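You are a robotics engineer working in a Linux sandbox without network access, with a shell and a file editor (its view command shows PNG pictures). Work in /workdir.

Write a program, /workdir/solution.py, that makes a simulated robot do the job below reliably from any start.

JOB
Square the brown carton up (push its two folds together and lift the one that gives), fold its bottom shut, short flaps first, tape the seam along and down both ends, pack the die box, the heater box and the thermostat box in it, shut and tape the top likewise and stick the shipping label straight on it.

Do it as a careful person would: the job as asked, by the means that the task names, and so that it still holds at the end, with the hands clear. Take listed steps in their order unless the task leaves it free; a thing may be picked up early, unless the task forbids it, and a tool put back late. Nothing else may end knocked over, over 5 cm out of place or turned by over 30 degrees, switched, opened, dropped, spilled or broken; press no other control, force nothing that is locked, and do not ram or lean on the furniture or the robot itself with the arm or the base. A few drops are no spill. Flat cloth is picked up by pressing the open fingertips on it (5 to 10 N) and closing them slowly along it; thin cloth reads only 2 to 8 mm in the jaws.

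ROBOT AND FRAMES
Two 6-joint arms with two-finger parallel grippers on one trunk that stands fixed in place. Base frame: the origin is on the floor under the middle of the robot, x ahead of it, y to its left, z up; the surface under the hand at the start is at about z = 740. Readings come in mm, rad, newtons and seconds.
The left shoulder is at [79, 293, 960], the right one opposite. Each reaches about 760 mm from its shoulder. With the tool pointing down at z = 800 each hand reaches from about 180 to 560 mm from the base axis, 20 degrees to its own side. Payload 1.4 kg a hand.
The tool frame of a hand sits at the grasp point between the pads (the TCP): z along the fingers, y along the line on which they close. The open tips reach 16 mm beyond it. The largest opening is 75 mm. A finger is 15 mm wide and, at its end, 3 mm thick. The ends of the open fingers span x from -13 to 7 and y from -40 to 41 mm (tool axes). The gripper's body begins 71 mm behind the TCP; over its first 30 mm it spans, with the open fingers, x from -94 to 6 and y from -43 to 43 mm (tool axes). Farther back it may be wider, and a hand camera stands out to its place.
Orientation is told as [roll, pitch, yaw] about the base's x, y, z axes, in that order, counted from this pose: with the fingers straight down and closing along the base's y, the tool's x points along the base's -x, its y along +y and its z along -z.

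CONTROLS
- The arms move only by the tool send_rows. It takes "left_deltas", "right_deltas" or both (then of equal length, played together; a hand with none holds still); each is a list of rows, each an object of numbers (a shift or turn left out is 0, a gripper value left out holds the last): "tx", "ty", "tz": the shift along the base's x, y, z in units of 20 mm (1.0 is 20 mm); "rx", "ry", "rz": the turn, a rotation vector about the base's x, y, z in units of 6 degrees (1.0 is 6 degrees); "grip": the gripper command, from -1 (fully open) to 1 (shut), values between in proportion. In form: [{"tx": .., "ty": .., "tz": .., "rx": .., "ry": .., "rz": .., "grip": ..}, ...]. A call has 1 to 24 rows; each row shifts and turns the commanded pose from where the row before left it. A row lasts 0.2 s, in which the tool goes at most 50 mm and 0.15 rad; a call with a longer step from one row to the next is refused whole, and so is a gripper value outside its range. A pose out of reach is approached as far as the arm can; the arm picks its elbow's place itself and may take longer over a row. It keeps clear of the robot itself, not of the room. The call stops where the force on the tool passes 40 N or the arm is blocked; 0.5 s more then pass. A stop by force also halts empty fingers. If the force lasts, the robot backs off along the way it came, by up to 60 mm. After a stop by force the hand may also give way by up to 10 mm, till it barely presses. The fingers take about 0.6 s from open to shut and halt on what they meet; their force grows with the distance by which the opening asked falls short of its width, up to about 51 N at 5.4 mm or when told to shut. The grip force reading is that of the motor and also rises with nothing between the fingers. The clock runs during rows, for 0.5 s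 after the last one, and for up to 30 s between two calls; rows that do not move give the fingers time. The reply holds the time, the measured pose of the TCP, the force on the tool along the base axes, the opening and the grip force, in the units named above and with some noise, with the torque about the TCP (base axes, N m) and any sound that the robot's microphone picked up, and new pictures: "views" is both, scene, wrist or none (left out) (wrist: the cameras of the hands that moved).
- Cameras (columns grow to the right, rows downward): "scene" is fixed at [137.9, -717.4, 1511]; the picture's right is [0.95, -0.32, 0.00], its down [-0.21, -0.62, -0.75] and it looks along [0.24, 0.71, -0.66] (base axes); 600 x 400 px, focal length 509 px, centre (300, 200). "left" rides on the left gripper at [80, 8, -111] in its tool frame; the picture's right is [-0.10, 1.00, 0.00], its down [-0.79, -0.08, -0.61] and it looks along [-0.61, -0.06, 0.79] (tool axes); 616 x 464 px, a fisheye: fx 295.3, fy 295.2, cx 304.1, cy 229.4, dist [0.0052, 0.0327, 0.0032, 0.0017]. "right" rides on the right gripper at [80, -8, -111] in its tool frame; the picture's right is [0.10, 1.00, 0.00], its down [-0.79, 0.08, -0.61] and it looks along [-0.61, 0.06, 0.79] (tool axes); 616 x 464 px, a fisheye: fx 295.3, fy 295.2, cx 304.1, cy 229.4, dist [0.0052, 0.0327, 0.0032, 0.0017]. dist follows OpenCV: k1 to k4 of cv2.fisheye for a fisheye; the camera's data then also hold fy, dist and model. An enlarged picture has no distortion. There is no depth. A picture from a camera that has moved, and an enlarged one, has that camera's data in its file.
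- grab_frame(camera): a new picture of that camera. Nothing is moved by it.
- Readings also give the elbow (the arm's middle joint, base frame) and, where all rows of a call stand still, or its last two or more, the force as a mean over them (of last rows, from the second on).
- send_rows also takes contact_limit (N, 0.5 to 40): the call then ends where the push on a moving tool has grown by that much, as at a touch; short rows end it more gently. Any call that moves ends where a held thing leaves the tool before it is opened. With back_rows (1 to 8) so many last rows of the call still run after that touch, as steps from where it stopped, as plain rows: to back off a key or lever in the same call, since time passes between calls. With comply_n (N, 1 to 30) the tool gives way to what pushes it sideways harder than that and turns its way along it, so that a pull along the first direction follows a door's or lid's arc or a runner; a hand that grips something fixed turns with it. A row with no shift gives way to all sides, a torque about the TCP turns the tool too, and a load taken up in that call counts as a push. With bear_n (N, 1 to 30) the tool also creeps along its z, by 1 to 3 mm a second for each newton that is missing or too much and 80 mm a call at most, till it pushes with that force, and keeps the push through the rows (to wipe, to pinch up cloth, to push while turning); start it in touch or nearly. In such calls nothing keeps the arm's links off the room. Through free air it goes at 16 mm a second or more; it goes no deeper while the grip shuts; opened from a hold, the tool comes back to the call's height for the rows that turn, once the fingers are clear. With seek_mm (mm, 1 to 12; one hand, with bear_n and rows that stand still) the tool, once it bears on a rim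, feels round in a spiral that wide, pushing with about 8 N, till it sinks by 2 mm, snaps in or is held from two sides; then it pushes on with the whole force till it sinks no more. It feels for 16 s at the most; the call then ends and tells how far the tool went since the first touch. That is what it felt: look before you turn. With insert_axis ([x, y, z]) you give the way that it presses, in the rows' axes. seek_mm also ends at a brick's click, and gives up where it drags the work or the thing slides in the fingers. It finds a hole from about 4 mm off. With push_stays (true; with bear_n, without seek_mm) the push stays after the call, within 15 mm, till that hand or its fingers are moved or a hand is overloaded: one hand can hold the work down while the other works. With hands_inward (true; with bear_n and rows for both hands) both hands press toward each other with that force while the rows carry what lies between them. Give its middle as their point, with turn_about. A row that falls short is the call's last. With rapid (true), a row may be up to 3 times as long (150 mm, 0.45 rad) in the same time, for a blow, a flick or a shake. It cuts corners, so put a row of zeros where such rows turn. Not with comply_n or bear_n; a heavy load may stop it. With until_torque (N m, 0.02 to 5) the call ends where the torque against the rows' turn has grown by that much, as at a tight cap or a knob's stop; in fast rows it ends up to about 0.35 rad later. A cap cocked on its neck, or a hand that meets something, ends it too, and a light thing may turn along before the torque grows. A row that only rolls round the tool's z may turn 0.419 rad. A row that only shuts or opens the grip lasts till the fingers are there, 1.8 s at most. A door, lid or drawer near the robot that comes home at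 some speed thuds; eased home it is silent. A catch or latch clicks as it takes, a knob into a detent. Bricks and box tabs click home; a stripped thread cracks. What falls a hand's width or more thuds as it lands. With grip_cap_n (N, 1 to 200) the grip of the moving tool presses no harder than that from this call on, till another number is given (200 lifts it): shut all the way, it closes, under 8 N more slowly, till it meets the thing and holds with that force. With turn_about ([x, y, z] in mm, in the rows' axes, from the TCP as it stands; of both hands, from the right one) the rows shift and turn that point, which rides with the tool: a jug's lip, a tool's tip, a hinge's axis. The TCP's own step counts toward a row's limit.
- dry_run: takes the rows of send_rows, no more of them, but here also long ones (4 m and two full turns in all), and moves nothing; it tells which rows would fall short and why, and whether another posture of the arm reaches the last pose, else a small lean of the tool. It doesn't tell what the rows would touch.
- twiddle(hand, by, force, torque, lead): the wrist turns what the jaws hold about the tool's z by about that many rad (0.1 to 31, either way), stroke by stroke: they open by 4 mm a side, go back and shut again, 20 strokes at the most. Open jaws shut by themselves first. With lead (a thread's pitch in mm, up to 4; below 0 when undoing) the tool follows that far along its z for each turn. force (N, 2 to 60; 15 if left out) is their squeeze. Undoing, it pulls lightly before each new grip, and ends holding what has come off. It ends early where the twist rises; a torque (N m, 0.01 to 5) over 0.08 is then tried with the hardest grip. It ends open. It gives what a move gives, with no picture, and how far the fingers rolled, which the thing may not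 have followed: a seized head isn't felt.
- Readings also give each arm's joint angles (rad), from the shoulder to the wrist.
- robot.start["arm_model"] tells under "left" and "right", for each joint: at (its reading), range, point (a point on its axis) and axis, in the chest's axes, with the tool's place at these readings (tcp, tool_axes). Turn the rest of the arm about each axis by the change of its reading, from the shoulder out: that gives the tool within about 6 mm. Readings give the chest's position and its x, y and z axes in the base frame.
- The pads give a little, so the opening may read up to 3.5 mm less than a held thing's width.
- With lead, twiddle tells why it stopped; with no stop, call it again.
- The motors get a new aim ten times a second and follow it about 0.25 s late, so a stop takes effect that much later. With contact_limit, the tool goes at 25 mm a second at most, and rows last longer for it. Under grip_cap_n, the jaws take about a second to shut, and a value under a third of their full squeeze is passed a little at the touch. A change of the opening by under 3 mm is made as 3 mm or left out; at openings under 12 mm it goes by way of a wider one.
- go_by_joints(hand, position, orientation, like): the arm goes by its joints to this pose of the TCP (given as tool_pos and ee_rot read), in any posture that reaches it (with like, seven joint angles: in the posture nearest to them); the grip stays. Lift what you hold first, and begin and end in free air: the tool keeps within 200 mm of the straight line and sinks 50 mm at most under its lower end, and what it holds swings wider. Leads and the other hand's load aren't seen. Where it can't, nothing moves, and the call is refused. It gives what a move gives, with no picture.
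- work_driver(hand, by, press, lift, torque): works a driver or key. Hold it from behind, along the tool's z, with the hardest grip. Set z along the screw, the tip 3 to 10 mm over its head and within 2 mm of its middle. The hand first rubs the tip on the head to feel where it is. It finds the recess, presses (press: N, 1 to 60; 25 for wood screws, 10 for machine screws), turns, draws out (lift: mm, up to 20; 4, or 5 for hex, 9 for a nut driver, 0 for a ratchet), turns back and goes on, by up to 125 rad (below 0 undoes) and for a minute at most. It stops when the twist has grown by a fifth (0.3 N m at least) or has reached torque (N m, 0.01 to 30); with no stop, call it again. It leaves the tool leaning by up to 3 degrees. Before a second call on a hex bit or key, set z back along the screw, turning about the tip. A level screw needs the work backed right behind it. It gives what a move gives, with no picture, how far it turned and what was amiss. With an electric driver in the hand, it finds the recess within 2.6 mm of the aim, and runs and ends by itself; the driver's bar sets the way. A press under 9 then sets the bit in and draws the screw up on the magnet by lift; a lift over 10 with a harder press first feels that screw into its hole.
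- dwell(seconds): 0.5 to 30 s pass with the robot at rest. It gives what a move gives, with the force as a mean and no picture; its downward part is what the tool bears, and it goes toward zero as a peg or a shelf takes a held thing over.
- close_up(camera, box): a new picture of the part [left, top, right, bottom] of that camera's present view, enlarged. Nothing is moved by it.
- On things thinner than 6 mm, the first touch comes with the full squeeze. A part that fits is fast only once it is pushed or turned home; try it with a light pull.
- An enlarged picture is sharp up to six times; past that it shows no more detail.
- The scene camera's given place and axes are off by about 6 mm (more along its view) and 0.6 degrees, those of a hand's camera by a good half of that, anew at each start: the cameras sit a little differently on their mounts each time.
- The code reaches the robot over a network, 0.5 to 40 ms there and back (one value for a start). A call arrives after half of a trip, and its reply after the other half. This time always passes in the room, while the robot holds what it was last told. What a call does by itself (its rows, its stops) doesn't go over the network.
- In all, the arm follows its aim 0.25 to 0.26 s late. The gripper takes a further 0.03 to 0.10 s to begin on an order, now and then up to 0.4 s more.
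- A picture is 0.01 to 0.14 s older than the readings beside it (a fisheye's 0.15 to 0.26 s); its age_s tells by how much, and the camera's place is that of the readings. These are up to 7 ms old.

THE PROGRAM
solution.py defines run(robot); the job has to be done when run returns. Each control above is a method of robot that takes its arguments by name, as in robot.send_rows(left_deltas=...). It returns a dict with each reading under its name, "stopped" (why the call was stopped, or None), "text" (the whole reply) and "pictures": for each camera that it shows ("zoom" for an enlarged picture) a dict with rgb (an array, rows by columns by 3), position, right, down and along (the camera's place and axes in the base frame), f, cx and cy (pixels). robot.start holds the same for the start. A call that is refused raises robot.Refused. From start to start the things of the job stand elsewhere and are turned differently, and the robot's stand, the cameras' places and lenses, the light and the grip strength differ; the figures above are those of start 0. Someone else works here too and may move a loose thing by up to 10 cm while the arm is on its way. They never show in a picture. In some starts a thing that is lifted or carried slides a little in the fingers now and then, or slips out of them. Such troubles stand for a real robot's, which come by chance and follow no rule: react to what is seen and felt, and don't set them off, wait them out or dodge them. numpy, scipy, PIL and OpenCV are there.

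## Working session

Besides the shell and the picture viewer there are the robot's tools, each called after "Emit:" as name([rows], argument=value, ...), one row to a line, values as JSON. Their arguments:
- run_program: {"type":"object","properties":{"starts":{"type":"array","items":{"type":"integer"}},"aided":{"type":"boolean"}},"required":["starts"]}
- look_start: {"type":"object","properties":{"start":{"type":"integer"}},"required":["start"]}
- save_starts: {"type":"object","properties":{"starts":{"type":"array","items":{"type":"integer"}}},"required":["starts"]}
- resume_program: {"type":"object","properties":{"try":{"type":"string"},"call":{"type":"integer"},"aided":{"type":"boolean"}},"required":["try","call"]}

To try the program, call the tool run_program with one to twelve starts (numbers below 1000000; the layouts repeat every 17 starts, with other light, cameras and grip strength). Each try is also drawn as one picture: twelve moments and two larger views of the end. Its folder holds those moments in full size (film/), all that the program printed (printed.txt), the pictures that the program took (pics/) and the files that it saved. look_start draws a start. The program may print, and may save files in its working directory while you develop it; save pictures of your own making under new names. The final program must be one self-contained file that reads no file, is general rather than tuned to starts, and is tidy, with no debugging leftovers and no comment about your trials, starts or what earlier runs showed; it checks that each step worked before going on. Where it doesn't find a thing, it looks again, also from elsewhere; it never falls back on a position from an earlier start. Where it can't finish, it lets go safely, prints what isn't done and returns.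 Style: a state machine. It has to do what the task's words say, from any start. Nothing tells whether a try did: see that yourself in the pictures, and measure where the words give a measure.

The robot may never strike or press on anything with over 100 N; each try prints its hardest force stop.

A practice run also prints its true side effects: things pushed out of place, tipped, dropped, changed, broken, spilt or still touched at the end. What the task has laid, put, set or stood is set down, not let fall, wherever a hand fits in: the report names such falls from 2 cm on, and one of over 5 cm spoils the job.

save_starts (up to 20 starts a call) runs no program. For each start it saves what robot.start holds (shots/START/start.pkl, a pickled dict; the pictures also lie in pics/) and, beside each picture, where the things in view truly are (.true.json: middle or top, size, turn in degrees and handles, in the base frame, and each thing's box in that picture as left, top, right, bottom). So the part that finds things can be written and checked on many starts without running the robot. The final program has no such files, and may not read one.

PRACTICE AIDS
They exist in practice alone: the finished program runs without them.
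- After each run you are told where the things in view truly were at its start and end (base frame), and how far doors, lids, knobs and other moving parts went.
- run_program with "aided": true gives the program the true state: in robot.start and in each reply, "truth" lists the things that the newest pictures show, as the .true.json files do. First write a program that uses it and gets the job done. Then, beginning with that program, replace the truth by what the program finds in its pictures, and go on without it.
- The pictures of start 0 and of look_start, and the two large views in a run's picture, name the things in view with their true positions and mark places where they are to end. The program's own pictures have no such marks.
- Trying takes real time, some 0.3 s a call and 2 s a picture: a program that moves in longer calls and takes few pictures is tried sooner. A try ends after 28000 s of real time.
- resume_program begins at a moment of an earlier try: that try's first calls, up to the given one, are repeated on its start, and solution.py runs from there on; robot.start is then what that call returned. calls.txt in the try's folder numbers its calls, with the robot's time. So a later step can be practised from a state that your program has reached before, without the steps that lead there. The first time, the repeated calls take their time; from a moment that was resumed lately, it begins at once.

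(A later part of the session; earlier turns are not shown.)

```bash
cd /workdir && cat src/e_see.py src/f_sight.py
```

```text
# ---------------------------------------------------------------- seeing

def ramp(value, low, high):
    return np.clip((value - low)/(high - low), 0, 1)


def disc(radius):
    return cv2.getStructuringElement(cv2.MORPH_ELLIPSE, (2*max(1, round(radius)) + 1,)*2)


def sample(image, uv):
    uv = (uv - 0.5).astype(np.float32)
    return cv2.remap(image, uv[..., 0], uv[..., 1], cv2.INTER_LINEAR, borderMode=cv2.BORDER_CONSTANT)


def fill(image, uv, value):
    cv2.fillConvexPoly(image, cv2.convexHull(np.round(np.clip(uv - 0.5, -3e3, 3e3)*8).astype(np.int32)), value, shift=3)


def white_of(picture):
    """The colour of the pale room in a wide picture."""
    rgb = cv2.blur(picture['rgb'], (5, 5))[::4, ::4].reshape(-1, 3).astype(float)
    rgb = rgb[(rgb.sum(1) > 250) & (rgb.max(1) < 250) & (np.ptp(rgb, axis=1) < 0.25*rgb.max(1))]
    return np.median(rgb/rgb.mean(1, keepdims=True), 0)*np.median(rgb.mean(1))


class View:
    """A picture without distortion. Its camera truly sits off its given place by error: a shift, and a turn about pivot."""
    CHROMA = {'card': (0.19, 0.21, 0.3, 0.7), 'orange': (0.41, 0.35, 0.58, 0.8), 'red': (0.62, 0.02, 0.3, 0.7),
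              'hub': (0.62, 0.02, 0.3, 0.7), 'green': (-0.72, 0.47, 0.25, 0.65)}

    def __init__(self, picture, white, unknowns):
        self.eye = self.pivot = V(*picture['position'])
        self.error, self.doubt, self.gain = np.zeros(6), np.zeros(6), np.zeros((6, unknowns))
        self.axes = np.array([picture['right'], picture['down'], picture['along']], float)
        self.f, self.centre = picture['f'], V(picture['cx'], picture['cy'])
        rgb = picture['rgb']
        if picture.get('model') == 'fisheye':
            lens = np.array([[picture['f'], 0, picture['cx'] - 0.5], [0, picture['fy'], picture['cy'] - 0.5], [0, 0, 1]])
            self.f, self.centre = 260.0, V(400, 260)
            plain = np.array([[self.f, 0, 399.5], [0, self.f, 259.5], [0, 0, 1]])
            maps = cv2.fisheye.initUndistortRectifyMap(lens, V(*picture['dist']), np.eye(3), plain, (800, 520), cv2.CV_32FC1)
            rgb = cv2.remap(rgb, *maps, cv2.INTER_LINEAR)
        self.rgb = cv2.GaussianBlur(rgb.astype(np.float32), (0, 0), 0.8)/white.astype(np.float32)
        self.grey, self.maps = self.rgb.mean(2), {}
        top = self.rgb.max(2) + 0.03
        self.chroma = np.dstack([self.rgb[..., 0] - self.rgb[..., 1], self.rgb[..., 1] - self.rgb[..., 2]])/top[..., None]
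        robot = (self.grey < 0.5) & (np.abs(cv2.blur(self.chroma, (5, 5))).sum(2) < 0.25)
        self.shown = 1 - cv2.dilate(cv2.morphologyEx(robot.astype(np.float32), cv2.MORPH_OPEN, disc(4)), disc(2))
        self.whole = cv2.erode((self.grey > 0.005).astype(np.float32), disc(3))

    def paint(self, name):
        """How much each pixel looks like this paint, from 0 to 1; pale is the brightness with the print taken out."""
        if name not in self.maps:
            if name in self.CHROMA:
                a, b, low, high = self.CHROMA[name]
                share, off = self.chroma @ V(a, b)/(a*a + b*b), np.abs(self.chroma @ V(-b, a))/(a*a + b*b)
                image = ramp(share, low, high)*ramp(off/np.maximum(share, 0.5), 0.45, 0.25)
            elif name == 'dark':
                image = ramp(self.grey, 0.62, 0.42)*ramp(np.abs(self.chroma).sum(2), 0.4, 0.3)
            elif name == 'white':
                image = ramp(self.grey, 0.6, 0.95)
            elif name == 'pale':
                image = np.log(cv2.morphologyEx(self.grey, cv2.MORPH_CLOSE, disc(4)) + 0.05)/0.1
            else:
                colourless = cv2.erode((np.abs(cv2.blur(self.chroma, (5, 5))).sum(2) < 0.22).astype(np.float32), disc(3))
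                image = ramp(self.paint('pale') - np.log(self.grey + 0.05)/0.1, 0.8, 2.5)*colourless
            self.maps[name] = image.astype(np.float32)
        return self.maps[name]

    def visible(self, name):
        return self.shown*self.whole if name in self.CHROMA else self.whole

    def local(self, points, error=None):
        error = self.error if error is None else error
        return ((points - self.pivot - error[:3]) @ exp_rot(error[3:]) + self.pivot - self.eye) @ self.axes.T

    def project(self, points, error=None):
        d = self.local(points, error)
        return self.centre + self.f*d[..., :2]/np.maximum(d[..., 2:], 5.0)

    def hide(self, centres, radii):
        """Leaves out what lies behind these balls."""
        for (u, v), d, radius in zip(self.project(centres), self.local(centres), radii):
            if d[2] > 1.3*radius and max(abs(u), abs(v)) < 3000:
                cv2.circle(self.whole, (round(u), round(v)), round(self.f*radius*norm(d)/d[2]**2), 0, -1)

    def chart(self, name, points, covered):
        """Whether a paint shows (0.5) or not (-0.5) at a grid of points; it doesn't on these blocks."""
        uv, bare = self.project(points), np.ones_like(self.whole)
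        for block in covered:
            if self.local(block.corners())[:, 2].min() > 15:
                fill(bare, self.project(block.corners()), 0)
        image = sample(self.paint(name), uv)
        if name == 'pale':
            image = ramp(image - cv2.GaussianBlur(image, (0, 0), 2.5), -0.3, 0.4)
        elif name == 'ink':
            image = ramp(cv2.GaussianBlur(image, (0, 0), 1.1), 0, 0.25)
        return (image*sample(bare, uv) - 0.5)*sample(self.visible(name), uv)

    def outline(self, blocks):
        """Points on the edges that should show: corners between which each lies, the share of the way, its paint."""
        corners = [block.corners() for block in blocks]
        first = np.cumsum([0] + [len(c) for c in corners])
        uv, depth = self.project(np.vstack(corners)), self.local(np.vstack(corners))[:, 2]
        names = [block.paint != 'ink' and depth[first[k]:first[k + 1]].min() > 15 and block.paint for k, block in enumerate(blocks)]
        codes = np.zeros(self.grey.shape, np.float32)
        for k in np.argsort([-norm(c.max(0)*EZ + c.mean(0)*FLAT - self.eye) for c in corners]):
            if names[k]:
                fill(codes, uv[first[k]:first[k + 1]], names.index(names[k]) + 1)
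        found = []
        for k, name in enumerate(names):
            if not name:
                continue
            hull = first[k] + cv2.convexHull(uv[first[k]:first[k + 1]].astype(np.float32), returnPoints=False)[:, 0]
            for a, b in zip(hull, np.roll(hull, -1)):
                n = min(60, round(norm(uv[b] - uv[a])/7))
                found += [(a, b, (i + 0.5)/n, names.index(name)) for i in range(n)]
        if not found:
            return None
        a, b, share, paint = map(np.array, zip(*found))
        way = unit(uv[b] - uv[a])
        at, normal = uv[a] + share[:, None]*(uv[b] - uv[a]), way[:, ::-1]*V(1, -1)
        inner, outer = sample(codes, at[:, None] + V(-1.5, 3)[:, None]*normal[:, None]).T
        keep = (np.abs(inner - paint - 1) < 0.3) & (np.abs(outer - paint - 1) > 0.7) | (inner + outer == 0)
        return (a[keep], b[keep], share[keep], normal[keep], np.array(names, object)[paint[keep]]) if keep.any() else None

    def edges(self, at, normal, paints, reach):
        """How far along its normal each edge is seen, how clearly, and whether its place is in sight."""
        steps = np.arange(-reach - 3, reach + 4)
        grid = at[:, None] + steps[:, None]*normal[:, None]
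        step, sight = np.zeros((2, len(at), 2*reach + 1))
        for name in set(paints):
            rows = paints == name
            profile, shown = sample(self.paint(name), grid[rows]), sample(self.visible(name), grid[rows])
            windows = np.lib.stride_tricks.sliding_window_view
            change = windows(profile, 7, 1) @ V(0.25, 0.35, 0.4, 0, -0.4, -0.35, -0.25)
            sight[rows] = windows(shown, 7, 1).min(2)
            step[rows] = (np.tanh(change) if name == 'pale' else change)*(sight[rows] > 0.9)
        best = np.argmax(step*(1 - 0.5*(steps[3:-3]/reach)**2), 1).clip(1, 2*reach - 1)
        before, peak, after = (step[np.arange(len(at)), best + k] for k in (-1, 0, 1))
        offset = best - reach + np.clip(0.5*(after - before)/np.maximum(2*peak - before - after, 1e-3), -1, 1)
        return offset, ramp(peak, 0.25, 0.55), sight[:, reach] > 0.9


class Fit:
    """Adjusts the states of things, and the cameras' errors, till the things' edges lie on those seen.

    reach: how far (mm) an edge is sought in each round. match: the share of the edges in sight that lie right."""

    def __init__(self, views, things, bias, spread, reach=(25, 15, 8, 5, 3, 3), starts=None, trust=1.0, guess=None):
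        self.things, self.cuts = things, np.cumsum([len(thing.x) for thing in things])[:-1]
        start = np.concatenate(starts or [thing.x for thing in things])
        doubt = np.concatenate([thing.doubt for thing in things])/trust
        free, root = np.flatnonzero(doubt), np.linalg.cholesky(spread)
        size = len(free) + len(bias) + 6*len(views)
        to_state, to_bias = np.eye(len(start))[:, free]*doubt[free] @ np.eye(size)[:len(free)], root @ np.eye(size)[len(free):][:len(bias)]
        to_error = [view.gain @ to_bias + view.doubt[:, None]*np.eye(size)[size - 6*k - 6:][:6] for k, view in enumerate(views)]
        change = np.zeros(size) if guess is None else np.linalg.lstsq(to_bias, guess - bias, rcond=None)[0]
        for mm in reach:
            x = start + to_state @ change
            blocks, points = self.blocks(x), self.corners(x)
            varied = [self.corners(x + 0.2*np.eye(len(x))[j]) for j in free]
            H, g, tally = np.eye(size), -change, np.full(3, 1e-6)
            for view, gain in zip(views, to_error):
                view.error = view.gain @ bias + gain @ change
                outline = view.outline(blocks)
                if outline is None:
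                    continue
                a, b, share, normal, paints = outline

                def places(points, error=None):
                    uv = view.project(points, error)
                    return uv[a] + share[:, None]*(uv[b] - uv[a])
                at, scale = places(points), np.median(view.local(points[a])[:, 2])/view.f
                offset, clear, sight = view.edges(at, normal, paints, int(np.clip(mm/scale, 3, 45)))
                moved = [(places(other) - at)/0.2 for other in varied]
                moved += [(places(points, view.error + step) - at)/step.max() for step in np.diag([0.2]*3 + [1e-3]*3)]
                J, offset = dot(np.array(moved), normal).T @ np.vstack([to_state[free], gain])*scale, offset*scale
                worth, trial = clear*min(1.0, 7*scale/25)/(0.5 + 0.5*scale)**2, np.zeros(size)
                for tolerance in (0.6*mm, 0.3*mm + 0.3, 0.15*mm + 0.6):
                    weight = worth/(1 + ((offset - J @ trial)/tolerance)**2)
                    trial = np.linalg.solve(np.eye(size) + J.T*weight @ J, J.T @ (weight*offset))
                H, g = H + J.T*weight @ J, g + J.T @ (weight*offset)
                tally += ((clear > 0.3) & (np.abs(offset) < 1.5 + scale) & sight).sum(), sight.sum(), len(sight)
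            change = change + np.linalg.solve(H, g)
        left = np.linalg.inv(H)
        self.states, self.bias = np.split(start + to_state @ change, self.cuts), bias + to_bias @ change
        self.spread, self.doubt = to_bias @ left @ to_bias.T, np.sqrt(np.diag(to_state @ left @ to_state.T))
        self.matched, self.match, self.sight = tally[0], tally[0]/tally[1], tally[1]/tally[2]

    def blocks(self, x):
        return [block for thing, state in zip(self.things, np.split(x, self.cuts)) for block in thing.blocks(state)]

    def corners(self, x):
        return np.vstack([block.corners() for block in self.blocks(x)])


def marks_of(blocks):
    """For each paint of a shape: points that should show it (+1), and points round them that should not (-1)."""
    blocks, groups = [block for block in blocks if block.paint and block.half[:2].max() > 20], []
    for paint in dict.fromkeys(block.paint for block in blocks):
        own, inside = [block for block in blocks if block.paint == paint], []
        for block in own:
            share = block.hull[::1 if block.hull is CORNERS else 3]*np.maximum(0, block.half - 3 - 0.05*block.half.max())
            over = [other for other in blocks if other.paint not in (paint, 'ink') and other.centre[2] > block.centre[2]]
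            inside += [p for p in block.centre + np.vstack([share, share*V(0.35, 0.8, 1), share*V(0.85, 0.2, 1)]) @ block.axes.T
                       if all(other.distance(p*FLAT + other.centre*EZ) > 0 for other in over)]
        corners = np.vstack([block.corners() for block in own])
        rim = corners[cv2.convexHull(corners[:, :2].astype(np.float32), returnPoints=False)[:, 0]]
        around = [a + s*(b - a) + (5 + 0.06*norm(a*FLAT))*unit(cross((b - a)*FLAT, EZ)) for a, b in zip(rim, np.roll(rim, -1, 0))
                  for s in np.linspace(0, 1, 2 + int(norm((b - a)*FLAT)/30))[:-1]]
        groups += [(paint, inside, 1)] + [(paint, around, -1)]*(paint != 'ink')
    return groups


def likely_states(view, thing, low, high, covered, step=5):
    """States between two corners of the table in which a thing's paints show, with their scores; the best first."""
    x = thing.x*(np.arange(len(thing.x)) > 2)
    groups, charts = marks_of(thing.blocks(x)), {}
    pad = int(max(norm(p*FLAT) for _, points, _ in groups for p in points))//step + 2
    xs, ys = (np.arange(low[k]//step - pad, high[k]//step + pad + 1)*step for k in range(2))
    grid = np.stack(np.meshgrid(xs, ys, 0, indexing='ij'), -1)[:, :, 0]
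    headings = thing.x[2] + np.arange(-thing.period/2, thing.period/2, 6 if pad > 25 else 12)
    scores = np.zeros((len(groups), len(headings), len(xs) - 2*pad, len(ys) - 2*pad), np.float32)
    for (paint, points, sign), sums in zip(groups, scores):
        for p in points:
            key = paint, round(p[2]/6)*6
            if key not in charts:
                charts[key] = view.chart(paint, grid + key[1]*EZ, covered)
            shifts = pad + np.round((p[0] + 1j*p[1])*np.exp(1j*np.radians(headings))/step).view(float).reshape(-1, 2).astype(int)
            for total, (i, j) in zip(sums, shifts):
                total += charts[key][i:i + total.shape[0], j:j + total.shape[1]]
        sums *= sign/len(points)
    scores, found = scores.mean(0) + scores.min(0), []
    for _ in range(4):
        k, i, j = np.unravel_index(np.argmax(scores), scores.shape)
        found.append((np.concatenate([[xs[pad + i], ys[pad + j], headings[k]], x[3:]]), float(scores[k, i, j])))
        scores[np.abs(wrap(headings - headings[k], thing.period)) < 25, max(0, i - 6):i + 7, max(0, j - 6):j + 7] = -1
    return found


class Sight:
    """The cameras. They find the things, and their own errors and those of the arms.

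    bias: the scene camera's shift and turn, then for each arm its joints' offsets, its shift and that of its camera."""
    REGION = V(150, -700), V(900, 480)
    FIRST = {LEFT: 6, RIGHT: 18}

    def __init__(self, rig, space):
        self.rig, self.space, self.things = rig, space, things_of_the_job()
        self.white = {camera: white_of(picture) for camera, picture in rig.now['pictures'].items()}
        root = np.diag([6, 6, 8, 0.01, 0.01, 0.01] + 2*[0.01, 0.012, 0.012, 0.05, 0.035, 0.035, 4, 4, 3, 4, 3, 5])
        for h, k in self.FIRST.items():
            root[k + 6:k + 9, k:k + 6] = -rig.arm[h].levers(rig.joints(h), TCP).T @ root[k:k + 6, k:k + 6]
        self.prior = self.bias, self.spread = np.zeros(len(root)), root @ root.T
        self.views = [self.view(camera, rig.now['pictures'][camera], True) for camera in ('scene', *HANDS)]
        self.wide = self.views[0]

    def view(self, camera, picture, check_mount=False, bare=None):
        view = View(picture, self.white[camera], len(self.bias))
        if camera == 'scene':
            view.gain[:, :6] = np.eye(6)
        else:
            arm, q, k = self.rig.nominal[camera], self.rig.joints(camera), self.FIRST[camera]
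            view.pivot, R = arm.pose(q)
            view.gain[:3, k + 9:k + 12] = R
            if check_mount:
                self.check_mount(view, R, self.rig.gap(camera))
            view.gain[:, k:k + 9] = np.block([[arm.levers(q, TCP).T, np.eye(3)], [arm.chain(q)[2].T, np.zeros((3, 3))]])
            view.doubt = V(1.3, 1.3, 1.3, 0.006, 0.006, 0.006)
        view.error = view.gain @ self.bias
        for h in HANDS:
            centres, radii = self.rig.arm[h].spheres(self.rig.joints(h))
            shown = np.ones(len(radii), bool)
            shown[Arm.HAND_BALLS:-Arm.LINKS] = h != bare
            shown[Arm.PALM:Arm.HAND_BALLS] = shown[-Arm.LINKS:] = h != camera
            view.hide(centres[shown], radii[shown] + 3)
        return view

    def check_mount(self, view, R, gap):
        """Learns how a hand's camera sits from where it shows the open fingers."""
        fingers = Thing([Block(view.pivot + R @ (side*gap/2*EY) - TABLE*EZ, (2, 2*side, 2), 'dark', R, FINGER) for side in (-1, 1)])
        fingers.doubt, view.doubt = np.zeros(3), V(0.5, 0.5, 0.5, 0, 0, 0)
        fit = Fit([view], [fingers], *self.prior, (10, 6, 3, 2, 1.5))
        if fit.match > 0.55:
            self.bias, self.prior = self.bias + fit.bias - self.prior[0], (fit.bias, fit.spread)

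    def take(self, camera, points=None, **how):
        """A new picture; of the scene camera, enlarged round these points. What the hands hold is left out, but for a bare one."""
        if camera == 'scene' and points is not None:
            uv, size = self.wide.project(points, self.bias[:6]), V(*self.wide.grey.shape[::-1])
            half = np.clip(((np.ptp(uv, axis=0) + 70)/size).max(), 0.25, 1)*size/2
            middle = np.clip((uv.min(0) + uv.max(0))/2, half, size - half)
            if half[0] < 0.42*size[0]:
                box = [round(v) for v in (*middle - half, *middle + half)]
                return self.view(camera, self.rig.call('close_up', camera=camera, box=box)['pictures']['zoom'], **how)
        return self.view(camera, self.rig.call('grab_frame', camera=camera)['pictures'][camera], **how)

    def search(self, view, name, low, high):
        """Seeks a thing between two corners of the table, and notes where and in which form it is."""
        thing, found = self.things[name], []
        forms = [thing.form] + thing.other_forms
        for thing.form in forms:
            view.error = view.gain @ self.bias
            starts = likely_states(view, thing, low, high, self.space.blocks([name]))
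            for state, score in [start for start in starts if start[1] > 0.25] + [(thing.x, 0.5)]*(name in self.space.things):
                fit = Fit([view], [thing], self.bias, self.spread, (14, 8, 5, 3, 3), [state])
                if fit.match > 0.72 and fit.sight > thing.enough:
                    found.append((fit.match + 0.4*score + 0.2*fit.sight, thing.form, fit.states[0]))
        view.error, thing.form = view.gain @ self.bias, forms[0]
        if found:
            _, thing.form, thing.x = max(found, key=lambda option: option[0])
            thing.other_forms, self.space.things[name] = [], thing
        return bool(found)

    def calibrate(self, views, known, reach, trust):
        """Fits all the known things at once, and learns the errors from that."""
        things = list(self.space.things.values())
        fit = things and Fit(views, things, *known, reach, trust=trust, guess=self.bias)
        if not fit or fit.match < 0.7 or fit.matched < 25:
            return False
        self.bias, self.spread = fit.bias, fit.spread
        for h, k in self.FIRST.items():
            self.rig.arm[h].offset, self.rig.arm[h].shift = fit.bias[k:k + 6], fit.bias[k + 6:k + 9]
        for thing, state in zip(things, fit.states):
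            thing.x = state
        return True

    def gather(self, view):
        """Learns from a view, and seeks in it what is still missing."""
        if view.doubt.any() and not self.calibrate([view], (self.bias, 2*self.spread), (35, 25, 15, 8, 5), 8):
            return
        self.views.append(view)
        for name, thing in self.things.items():
            fit = name in self.space.things and Fit([view], [thing], self.bias, self.spread, (6, 3))
            if not fit or fit.match < 0.6 and fit.sight > thing.enough:
                self.search(view, name, *self.REGION)
        self.calibrate(self.views, self.prior, (6, 3), 1)

    def survey(self):
        """Finds all the things, from the scene camera and from postures of the hands all over the table."""
        first, self.views = self.views, []
        self.gather(first[0])
        table = np.array([(x, y, TABLE) for x in (250, 400, 550) for y in range(-450, 301, 150)])
        self.space.make_way(self.wide.eye, table)
        self.gather(self.take('scene'))
        for view in first[1:]:
            self.gather(view)
        for look in (((400, 200, 890, 0, 10), (330, -170, 860, 30, 0)), ((380, -10, 860, 30, 10), (400, -450, 890, 0, 10)),
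                     ((440, -60, 870, 20, 35), (330, -400, 860, -20, 20)), ((300, 220, 900, -10, 0), (400, -230, 860, 25, 30))):
            self.space.travel(**{h: self.space.posture(h, V(x, y, z), rot(EX, -roll*self.rig.arm[h].side) @ rot(EY, -pitch) @ DOWN)
                                 for h, (x, y, z, roll, pitch) in zip(HANDS, look)})
            for h in HANDS:
                self.gather(self.take(h, check_mount=True))
        for x, y in ((230, 130), (240, 300), (560, 250), (600, 20), (420, 380), (280, -480), (500, -560), (260, -200)):
            h = LEFT if y > -100 else RIGHT
            if len(self.space.things) < len(self.things) and self.peek(h, V(x, y, TABLE + 60), 1):
                self.gather(self.take(h))
        missing = [name for name in self.things if name not in self.space.things]
        if missing:
            raise Trouble(f"can't find the {' and the '.join(missing)}")
        if not self.calibrate(self.views, self.prior, (4, 3, 3), 1):
            raise Trouble("the pictures don't agree")
        self.turn_by_slots(self.things['carton'])
        self.find_leaflet()

    def find_leaflet(self):
        """The leaflet stands at the back and faces the robot; it is known by its drawings."""
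        leaflet = Thing(LEAFLET, 90)
        leaflet.x[2] = -90
        leaflet.x, score = max((likely_states(view, leaflet, *self.REGION, self.space.blocks())[0] for view in self.views),
                               key=lambda found: found[1])
        if score > 0.45:
            self.space.things['leaflet'] = leaflet

    def turn_by_slots(self, carton):
        """The flat carton's heading runs from its short upper panel to its long one; the slots lie between them."""
        def darkness(side):
            lines = np.array([[(side*(u - 30), side*v, 10) for v in (*range(-112, -60, 6), *range(64, 116, 6))] for u in range(-8, 9)])
            total = 0
            for view in self.views:
                uv = view.project(carton.place + lines @ carton.axes.T)
                shade = (np.log(sample(view.grey, uv) + 0.05)*sample(view.whole, uv).min(0)).sum(1)
                total += np.median(shade) - shade.min()
            return total
        carton.x[2] = wrap(carton.x[2] + 180*(darkness(-1) > darkness(1)))

    def peek(self, h, target, side):
        """Points a hand's camera at a place, from one side or the other."""
        arm = self.rig.arm[h]
        poses = [rz(heading(target - arm.base) + turn) @ rot(EX, roll) @ rot(EY, -pitch) @ DOWN
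                 for pitch in (5, 20, 35, 50) for roll in (0, 20*side) for turn in (0, 35*side)]
        q, margin = (np.array(part) for part in zip(*(arm.solve(target - far*R[:, 2], R) for far in (170, 230) for R in poses)))
        worth = np.minimum(np.minimum(margin, self.space.room({h: q})), 20) - 0.1*np.arange(len(q))
        if worth.max() > 0:
            self.space.travel(**{h: q[np.argmax(worth)]})
        return worth.max() > 0

    def glances(self, points, camera, free):
        """Ever more laborious views of these points; only the free hands are moved for them."""
        if camera:
            yield self.take(camera)
        uv = self.wide.project(points, self.bias[:6])
        if ((uv > 0) & (uv < self.wide.grey.shape[::-1])).all(1).mean() > 0.6:
            if sum(self.space.hiding(h, self.rig.joints(h), self.wide.eye, points) for h in HANDS) < 0.3 or not free:
                yield self.take('scene', points)
            if free:
                self.space.make_way(self.wide.eye, points, free)
                yield self.take('scene', points)
        middle = points.mean(0)
        for h in sorted(free, key=lambda h: norm(middle - self.rig.arm[h].base)):
            for side in (1, -1):
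                if self.peek(h, middle, side):
                    yield self.take(h)

    def locate(self, name, camera=None, free=HANDS):
        """Finds a thing again; this hand's camera is tried first. Returns the view that shows it."""
        thing = self.things[name]
        before = thing.corners()
        for view in self.glances(before, camera, free):
            if self.search(view, name, thing.x[:2] - 150, thing.x[:2] + 150):
                return view
        self.space.make_way(self.wide.eye, before, free)
        view = self.take('scene')
        expect(self.search(view, name, *self.REGION), f"can't find the {name}")
        return view

    def check_hold(self, h, form, origin, axes, doubt, *cameras):
        """Where the thing in a hand truly is: its origin and axes, given as they should be; None if it doesn't show there."""
        thing = Held(form, origin, axes, *self.rig.pose(h), doubt)
        fit = Fit([self.take(camera, thing.corners(), bare=h) for camera in cameras], [thing], self.bias, self.spread)
        return thing.pose(fit.states[0]) if fit.match > 0.5 and fit.matched > 20 else None

    def shows(self, view, paint, points):
        """The share of those of these points in sight that have this paint."""
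        uv = view.project(points)[None]
        seen = sample(view.whole, uv) > 0.9
        expect(seen.mean() > 0.5, 'the view is blocked')
        return float((sample(view.paint(paint), uv)[seen] > 0.4).mean())

    def recheck(self, name, *cameras, tolerance=14):
        """A last look before a thing is touched: is it still where it was?"""
        thing = self.things[name]
        fit = Fit([self.take(camera, thing.corners()) for camera in cameras], [thing], self.bias, self.spread, (18, 10, 6, 3, 3), trust=2)
        expect(fit.match > 0.55 or fit.sight < 0.1, f'the {name} is no longer where it was')
        if fit.matched > 25:
            before, thing.x = thing.x, fit.states[0]
            expect(norm((thing.x - before)[:3]) < tolerance, f'the {name} has moved')
        return fit
```

```bash
cd /workdir && cat src/g_skill.py src/dev.py src/z_run.py
```

```text
# ---------------------------------------------------------------- the hands' skills

class Grip:
    """How a thing is held: the TCP and the tool's axes in the thing's own axes, the width between the jaws, and its drawbacks."""

    def __init__(self, at, R, width, opening, squeeze, cost=0.0):
        self.at, self.R, self.width, self.opening, self.squeeze, self.cost = at, R, width, opening, squeeze, cost

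    def goal(self, x, up=0.0, back=0.0, **how):
        R = rz(x[2]) @ self.R
        return Goal(on_table(x) + rz(x[2]) @ self.at + up*EZ - back*R[:, 2], R, point=TCP, **how)


class Hands:
    """What the hands can do."""
    SIDES = {LEFT: 0, RIGHT: 180}
    CLAMP_RANGE = -138, -42

    def __init__(self, rig):
        self.rig, self.space = rig, Space(rig)
        self.sight = Sight(rig, self.space)
        self.things, self.carton = self.sight.things, self.sight.things['carton']
        self.held, self.packed = {}, []

    def stand_aside(self, *hands):
        self.space.make_way(self.sight.wide.eye, self.carton.corners(), hands, 270)

    def lean(self, h, slants, spots, later=(), twists=(0, -25, 25)):
        """Axes in which shut fingers best reach these spots (a place and the heading of the push), as for a push along x.

        At the later spots the carton has come along."""
        options = grid(slants, range(-10, 55, 10), twists, (1, -1))
        R = np.array([frame(V(tand(slant), side*tand(pitch), -1), y=-side*EX) @ rz(twist) for slant, pitch, twist, side in options])
        rate = np.min([self.space.rate(h, at, rz(a) @ R, gap=0, tips=False, **{how: ['carton']})
                       for how, places in (('touching', spots), ('without', later)) for at, a in places], 0)
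        best = np.argmax(np.minimum(rate, 22) - np.abs(options[:, :3] - V(slants[0], 10, 0)) @ V(0.15, 0.05, 0.08))
        expect(rate[best] > -5, f'no room for the {h} hand')
        return R[best]

    def press(self, h, normal, force, point=TIP):
        """Presses on a face that is about where the hand is meant to be; returns how much farther on it is."""
        start = self.rig.wanted(h, point)[0]
        for _ in range(4):
            self.rig.move(**{h: Goal(push=force*normal, point=point)})
            at = self.rig.wanted(h, point)[0]
            beyond = (self.rig.where(h, point) - at) @ normal
            self.rig.move(**{h: Goal(at + beyond*normal, push=force*normal, point=point)}, speed=60)
            if abs(beyond) < 3:
                break
        return (self.rig.where(h, point) - start) @ normal

    def clamp(self, path, half, hover, squeeze=6):
        """Takes the carton between the shut fingers of both hands and carries it along a path of middles and headings."""
        rig, flat = self.rig, self.carton.flat
        (first, a), (last, b) = path[0], path[-1]
        stops = [(first, a), (first + hover*EZ, a), *path[1:], (last + hover*EZ, b)]
        R, offset = {}, dict.fromkeys(HANDS, np.zeros(3))
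        for h, side in self.SIDES.items():
            spots = [(middle - (half + 8)*toward(c + side), c + side) for middle, c in stops]
            R[h] = self.lean(h, (10, 18) if flat else (32, 40, 48, 22), spots[:2], spots[2:])

        def goals(middle, c, out, force=None):
            return {h: Goal(middle + offset[h] - (half + out)*toward(c + side), rz(c + side) @ R[h], 0,
                            None if force is None else force*toward(c + side)) for h, side in self.SIDES.items()}

        def go(*steps, **how):
            rig.move(**{h: [goals(*step)[h] for step in steps] for h in HANDS}, **how)

        def check(c):
            span = (rig.where(RIGHT) - rig.where(LEFT)) @ toward(c)
            expect(-17 < span - 2*half < 15, "the carton isn't between the fingers")
        wide = 12 if flat else 20
        self.space.approach(**goals(first + hover*EZ, a, wide + 6))
        self.sight.recheck('carton', *HANDS)
        go((first + 25*flat*EZ, a, wide), settle=3)
        if flat:
            go((first - 6*EZ, a, wide, 0), speed=60)
            offset = {h: (rig.where(h) - first)*EZ for h in HANDS}
        go((first, a, wide, 0), (first, a, -4, 0), (first, a, 0, squeeze/2), (first, a, 0, squeeze), speed=40)
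        check(a)
        for k in range(1, len(path), 3):
            for h in HANDS:
                rig.steer(h, [toward(path[k - 1][1]), EZ][:1 + flat])
            go(*[(middle, c, 0, squeeze) for middle, c in path[k:k + 3]], speed=70, turn=30)
            check(path[k:k + 3][-1][1])
        go((last, b, 0, 0), (last + 3*EZ, b, wide, 0), speed=60)
        go((last + hover*EZ, b, wide + 6))

    def quarter_turns(self, yaw, turn):
        """Splits a turn of the carton into clampings: for each the side that is taken (0 to 3) and the share of the turn done."""
        steps, done = [], 0.0
        while not steps or abs(turn - done) > 2:
            headings = wrap(yaw + done + 90*np.arange(4) + 90) - 90
            gains = np.clip(headings + turn - done, *self.CLAMP_RANGE) - headings
            usable = (headings >= self.CLAMP_RANGE[0] - 3) & (headings <= self.CLAMP_RANGE[1] + 3)
            side = int(np.argmin(np.abs(turn - done - gains) + 1000*~usable + 3*(np.arange(4) % 2)))
            done += gains[side]
            steps.append((side, min(1.0, done/turn) if abs(turn) > 2 else 1.0))
        return steps[:-1] + [(steps[-1][0], 1.0)]

    def sweep(self, states, sides):
        """Points that the carton covers in these states, with room for the fingers on these sides."""
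        a, b = self.carton.reach()
        sheet = grid(np.linspace(-a, a, int(a/15)), np.linspace(-b, b, int(b/15)), [15] if self.carton.flat else [25, 75])
        fingers = grid((-1, 1), (-15, 0, 15), (45,)) if self.carton.flat else np.zeros((0, 3))
        return np.vstack([on_table(x) + np.vstack([sheet, fingers*V((a, b)[side % 2] + 35, 1, 1) @ rz(90*side).T]) @ rz(x[2]).T
                          for x, side in zip(states, sides)])

    def way_for_carton(self, target, loose=()):
        """The clearest way to a place and heading: its states, the side that is clamped at each, and the least room on it."""
        start = self.carton.x[:3]
        steps = self.quarter_turns(start[2], target[2] - start[2])
        shares = np.concatenate([np.linspace(a, b, 6) for a, (_, b) in zip([0] + [share for _, share in steps], steps)])
        sides = np.repeat([side for side, _ in steps], 6)
        ways = []
        for bulge in grid((0, -25, 25, -50), (0, -25, 25, -50, 50), (0,)):
            states = start + shares[:, None]*(target - start) + np.sin(math.pi*shares)[:, None]*bulge
            room = np.array([self.space.distance(self.sweep([x], [side]), ['carton', *loose]).min() for x, side in zip(states, sides)])
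            ways.append((np.minimum(room, 20).mean() + min(room[1:].min(), 15) - 0.04*norm(bulge), states, room[1:].min()))
            if ways[-1][0] >= 35:
                break
        _, states, room = max(ways, key=lambda way: way[0])
        return states, sides, room

    def shift_carton(self, target, slack=V(15, 15, 5)):
        """Slides the carton to a place and heading."""
        carton = self.carton
        for _ in range(7):
            self.sight.locate('carton')
            if (np.abs(carton.x[:3] - target) < slack).all():
                return
            states, sides, _ = self.way_for_carton(target)
            height = TABLE if carton.flat else carton.middle()[2] + 18
            path = [(V(x, y, height), wrap(yaw + 90*sides[0])) for x, y, yaw in states[:6]]
            lifted = [(middle + (10 if carton.flat else 4)*EZ, a) for middle, a in path]
            self.clamp([path[0], *lifted, path[-1]], carton.reach()[sides[0] % 2] + carton.flat, 70 if carton.flat else 90, 6 + len(self.packed))
            carton.x[:3] = states[5]
        raise Trouble("the carton doesn't go where it should")

    def turn_carton(self, degrees, place=None):
        """Slides the standing carton to its place, with either end toward this heading."""
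        yaw = self.carton.x[2]
        self.shift_carton(V(*(self.bench if place is None else place), yaw + wrap(degrees - yaw, 180)))

    def roll_carton(self, before, height, place, form):
        """Rolls the carton a quarter turn away from the robot, into another form, and sets it down at a place.

        It is lifted by a point on its ends, so far before its middle and at this height, and swings round by its own weight."""
        carton = self.carton
        carton.x[2] = a = wrap(carton.x[2] + 90, 180) - 90
        ahead, lying = toward(a + 90), carton.form.lying
        at = carton.place - before*ahead + height*EZ + lying*(height - 72)/tand(carton.x[3])*toward(a)
        beyond = before + (74 if not lying else 52 if carton.form.lower_shut else 121)
        end = on_table(place) + (height - (74 if lying else 121))*ahead + (beyond - 1)*EZ
        top = end*FLAT + (TABLE + math.hypot(beyond, height) + 4)*EZ - 10*ahead
        path = [(at + s*(top - at), a) for s in np.linspace(0, 1, 4)] + [(top + s*(end - top) + lift*EZ, a) for s, lift in ((0.5, 0), (1, 0), (1, -1))]
        carton.other_forms = [form]
        try:
            self.clamp(path, 104, 100, 5)
            carton.x[:2], carton.form, carton.other_forms = place, form, [carton.form]
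        finally:
            self.space.things['carton'] = unknown = Thing([Block((0, 0, 88), (220, 300, 176))])
            unknown.x = V(*(carton.x[:2] + place)/2, a)

    def fold(self, flap, path):
        """One hand pushes a flap in about its crease, while the other keeps the carton from sliding.

        The path gives the fingertips' way inward and upward from the crease, and the slope and strength of their push."""
        rig, carton = self.rig, self.carton
        crease, inward = carton.crease(flap)
        h, a = (LEFT if inward[1] < 0 else RIGHT), heading(inward)
        across = (carton.LONG, carton.SHORT)[flap > 1] + carton.CARD

        def spot(d, z):
            return crease + d*inward + z*EZ
        before, carton.x[4 + flap] = carton.x[4 + flap], 120
        try:
            pusher = rz(a) @ self.lean(h, (22, 30, 14), [(spot(*step[:2]), a) for step in [(-25, 90), *path]])
        finally:
            carton.x[4 + flap] = before
        backstop = rz(a + 180) @ self.lean(OTHER[h], (25, 33, 17), [(spot(across + d, z), a + 180) for d, z in ((25, 90), (4, -16))])

        def go(*steps, **how):
            rig.move(**{h: [Goal(spot(d, z), pusher, 0, push) for (d, z, push), _ in steps],
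                        OTHER[h]: [Goal(spot(across + d, z), backstop, 0, push) for _, (d, z, push) in steps]}, **how)
        self.space.approach(**{h: Goal(spot(-25, 90), pusher, 0), OTHER[h]: Goal(spot(across + 25, 90), backstop, 0)})
        self.sight.recheck('carton', *HANDS)
        crease = carton.crease(flap)[0]
        go(((-22, 57, None), (20, -16, None)), settle=3)
        steps = [((d, z, force*(cosd(slope)*inward - sind(slope)*EZ)), (4, -16, -0.7*force*cosd(slope)*inward)) for d, z, slope, force in path]
        go(((-12, 57, TOUCH), (4, -16, TOUCH)), *steps[:3], speed=60)
        go(*steps[3:], speed=60, hold=10*(flap > 1))
        short = (rig.where(h) - rig.wanted(h)[0]) @ EZ
        go(((50, 22, TOUCH), (10, -16, TOUCH)), ((35, 55, TOUCH), (25, -10, TOUCH)), speed=80)
        go(((25, 90, None), (25, 90, None)))
        return short

    def rate_grips(self, h, name, grips, x):
        """How well a thing in this state can be taken with each grip."""
        at, R = (np.array([getattr(grip, part) for grip in grips]) for part in ('at', 'R'))
        at, R, gaps = on_table(x) + at @ rz(x[2]).T, rz(x[2]) @ R, np.array([grip.opening for grip in grips])
        rate = np.zeros(len(grips))
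        for gap in set(gaps):
            k = gaps == gap
            rate[k] = np.min([self.space.rate(h, at[k] - back*R[k, :, 2], R[k], TCP, gap=gap, without=[name]) for back in (0, 35, 70)], 0)
        return rate

    def take(self, h, name, grip):
        """Grips a thing and lifts it."""
        rig, arm, thing = self.rig, self.rig.arm[h], self.things[name]
        self.space.approach(**{h: grip.goal(thing.x, back=70, gap=grip.opening)})
        self.sight.recheck(name, h)
        rig.move(**{h: grip.goal(thing.x, back=30)}, settle=2)
        rig.move(**{h: grip.goal(thing.x, push=TOUCH)}, speed=80)
        rig.move(**{h: Goal(gap=0, push=TOUCH)}, hold=7, cap=grip.squeeze)
        if abs(rig.gap(h) + 1 - grip.width) > 5:
            rig.move(**{h: Goal(gap=grip.opening, push=TOUCH)}, hold=3, cap=200)
            raise Trouble(f"the {name} isn't in the fingers")
        off = grip.R.T @ (thing.axes.T @ (rig.where(h, TCP) - thing.place) - grip.at)
        grip = Grip(grip.at + grip.R @ (off*V(1, 0, 1)), grip.R, grip.width, grip.opening, grip.squeeze)
        balls = thing.balls()
        arm.held = np.column_stack([(balls[:, :3] - grip.at) @ grip.R, balls[:, 3]])
        arm.load = thing.weight, arm.held[:, :3].mean(0)
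        self.held[h] = name, grip
        del self.space.things[name]
        rig.move(**{h: grip.goal(thing.x, up=25)}, speed=100)

    def check_grip(self, h, *cameras):
        """Looks how a held thing sits in the fingers by now."""
        name, grip = self.held[h]
        expect(self.rig.gap(h) > grip.width - 8, f'the {name} has slipped out of the fingers')
        tcp, R = self.rig.pose(h)
        axes = R @ grip.R.T
        seen = self.sight.check_hold(h, self.things[name].form, tcp - axes @ grip.at, axes, (5, 1.5, 5, 0.7, 5, 0.7), *cameras)
        if seen is not None:
            origin, axes = seen
            self.held[h] = name, Grip(axes.T @ (tcp - origin), axes.T @ R, grip.width, grip.opening, grip.squeeze)
        return self.held[h][1]

    def let_go(self, h, gap):
        name, _ = self.held.pop(h)
        arm = self.rig.arm[h]
        arm.held, arm.load = np.zeros((0, 4)), None
        self.rig.move(**{h: Goal(gap=gap, push=TOUCH)}, hold=3, cap=200)
        return name

    def put(self, h, x):
        """Sets what a hand holds down on the table."""
        name, grip = self.held[h]
        self.space.approach(**{h: grip.goal(x, up=25)})
        self.rig.move(**{h: grip.goal(x, up=12)}, settle=3)
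        self.rig.move(**{h: grip.goal(x, up=-2, push=TOUCH)}, speed=40)
        self.things[name].x, self.space.things[name] = x, self.things[name]
        self.let_go(h, grip.opening)
        self.rig.move(**{h: grip.goal(x, back=70)})

    def back_off(self):
        """Takes both hands off whatever they touch; what they have lost is noted as lying about."""
        for h, (name, grip) in list(self.held.items()):
            if self.rig.gap(h) < grip.width - 8:
                self.space.things[self.let_go(h, grip.opening)] = self.things[name]
        goals = {}
        for h in HANDS:
            at, R = self.rig.where(h), self.rig.wanted(h)[1]
            ways = np.array([at + far*unit(way) for far in (100, 70, 35) for way in (-R[:, 2], EZ - R[:, 2], EZ)])
            q, margin = self.rig.arm[h].solve(ways - R @ TIP, np.array([R]*len(ways)))
            worth = np.minimum(np.minimum(margin, self.space.room({h: q})), 15) - np.arange(len(ways))
            if at[2] < 1000:
                goals[h] = Goal(ways[np.argmax(worth)])
        if goals:
            self.rig.move(**goals, speed=100)
        self.rig.realign()


np.set_printoptions(precision=1, suppress=True, linewidth=200)
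import pickle, base64, time, zlib, io, traceback, collections
NAMES={'tape gun':'red tape gun','label feeder':'shipping label'}
import sys; DEV0=sys._getframe().f_lineno
RESUME=None; STOP='done'; LOG=[]
def log(*a):
    LOG.append(' '.join(str(x) for x in a)); open('log.txt','w').write('\n'.join(LOG)+'\n')
def caller(skip=()):
    return '<'.join(f'{f.name}:{f.lineno}' for f in traceback.extract_stack()[:-2][::-1] if f.name not in ('go','move','<lambda>','call','send','run','travel','approach','glances','step','logged','both','<listcomp>')+skip and f.lineno<DEV0 and 'solution' in f.filename)[:44]
class DevRig(Rig):
    def __init__(s, robot):
        s.T = {}; s.newest = {}; s.n = 0; s.pics=3
        s.note(robot.start); Rig.__init__(s, robot)
    def note(s, r):
        if r.get('truth') and r.get('pictures'):
            s.newest = {t['name'].replace('brown carton ', ''): t for t in r['truth']}; s.T.update(s.newest)
    def call(s, name, **kw):
        s.n += 1
        r = Rig.call(s, name, **kw); s.note(r)
        extra = [l for l in r['text'].split('\n') if l and not l.startswith(('left_','right_','clock','chest','left joints','right joints','truth','stops so far'))]
        if extra and name=='send_rows': log(f'[{s.n}] TEXT', extra)
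        if r.get('pictures'): log(f'[{s.n}] pic', kw.get('camera'), s.truth())
        return r
    def truth(s):
        o=[]
        for n,t in s.newest.items():
            if n=='brown carton': o.append(f"C{t['centre']}y{t['yaw']:.0f}t{t['tilt']}".replace('.0','').replace(' ',''))
            elif 'now' in t and (abs(t['now'])>2) and n not in ('back wall','right wall'): o.append(''.join(w[0] if w!='back' else 'k' for w in n.split()[:2])+f"={t['now']:.0f}")
        return ' '.join(sorted(o))
    def realign(s):
        if s.adrift: log('   REALIGN',s.adrift)
        Rig.realign(s)
    def move(s, **kw):
        try: Rig.move(s, **kw)
        finally:
            o = f"[{s.n}] t{s.now['clock']:.0f} {caller()}"+(f' MARGIN{s.margin:.0f}' if s.margin<2 else '')
            for h in HANDS:
                if kw.get(h):
                    g=kw[h][-1] if isinstance(kw[h],list) else kw[h]
                    p, R = s.pose(h); pc, Rc = s.wanted(h,g.point)
                    o += f" | {h[0]} {s.where(h,g.point).round()} e{s.where(h,g.point)-pc} r{np.degrees(norm(log_rot(R@Rc.T))):.0f} F{V(*s.now[h+'_contact_force']).round()} g{s.gap(h):.0f}"
            log(o.replace('. ',' ').replace('.]',']').replace('  ',' ').replace('  ',' '))
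def true_state(T,name,thing):
    if name=='carton':
        if 'left wall' in T and 'right wall' in T:
            a,b=V(*T['left wall']['centre']),V(*T['right wall']['centre']); return V(*((a+b)/2)[:2],heading(b-a))
        if 'back wall' in T and 'brown carton' in T:
            a,b=V(*T['back wall']['centre']),V(*T['brown carton']['centre']); return V(*((a+b)/2)[:2],T['brown carton']['yaw'])
    elif NAMES.get(name,name) in T:
        k=T[NAMES.get(name,name)]; return V(*k['centre'][:2],k['yaw'])
class DevSight(Sight):
    def err(s,name):
        t=s.things[name]; y=true_state(s.rig.newest,name,t)
        return f'{name} x={t.x.round()} err='+('?' if y is None else f'{V(*(t.x[:2]-y[:2]),wrap(t.x[2]-y[2],t.period))}')
    def locate(s,name,*a,**k):
        d=Sight0.locate(s,name,*a,**k); log('   LOCATE',s.err(name)); return d
    def recheck(s,name,*a,**k):
        try: return Sight0.recheck(s,name,*a,**k)
        finally: log('   RECHECK',s.err(name),LASTFIT[0])
    def check_hold(s,h,form,origin,axes,*a):
        r=Sight0.check_hold(s,h,form,origin,axes,*a); R=s.rig.pose(h)[1]
        log('   HOLD',r and (R.T@(r[0]-origin),R.T@np.degrees(log_rot(r[1]@axes.T))),LASTFIT[0]); return r
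LASTFIT=['']; Fit0=Fit
class Fit(Fit0):
    def __init__(f,*a,**k):
        Fit0.__init__(f,*a,**k); LASTFIT[0]=f'm{f.match:.2f} s{f.sight:.2f} n{f.matched:.0f}'
Sight0=Sight; Sight=DevSight
class Pk(pickle.Pickler):
    def persistent_id(s,o):
        if isinstance(o,type) and globals().get(o.__name__) is o and (o is Form or o.__module__==Pk.__module__): return o.__name__
        if o is ROBOT: return 'ROBOT'
        if o is Block.RING: return 'RING'
        if o is CORNERS: return 'CORNERS'
        if isinstance(o,np.ndarray) and o.size>20000: return 'NONE'
class Up(pickle.Unpickler):
    def persistent_load(s,n): return Block.RING if n=='RING' else None if n=='NONE' else globals()[n]
def patch(job): pass
def run(robot):
    global ROBOT; ROBOT=robot
    if RESUME:
        job,state=Up(io.BytesIO(zlib.decompress(base64.b64decode(RESUME)))).load()
        job.sight.wide.grey=np.zeros((400,600)); patch(job)
    else:
        job=Job(DevRig(robot)); state='survey'
    step=job.step; trail=[]
    def logged(state):
        del job.step
        f=io.BytesIO(); Pk(f).dump((job,state)); open(f'ck_{job.rig.n:04d}_{state}.pkl','wb').write(zlib.compress(f.getvalue())); job.step=logged
        log(f'=== {state} call {job.rig.n} t{job.rig.now["clock"]:.0f}')
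        if state==STOP: return 'done'
        try: return step(state)
        except Trouble as why:
            log('TROUBLE',why,[f'{f.name}:{f.lineno}' for f in traceback.extract_tb(why.__traceback__)][2:]); raise
    job.step=logged
    try: job.run(state)
    finally: print(f'calls {job.rig.n} t {job.rig.now["clock"]:.0f}')
def run(robot):
    Job(Rig(robot)).run()
```

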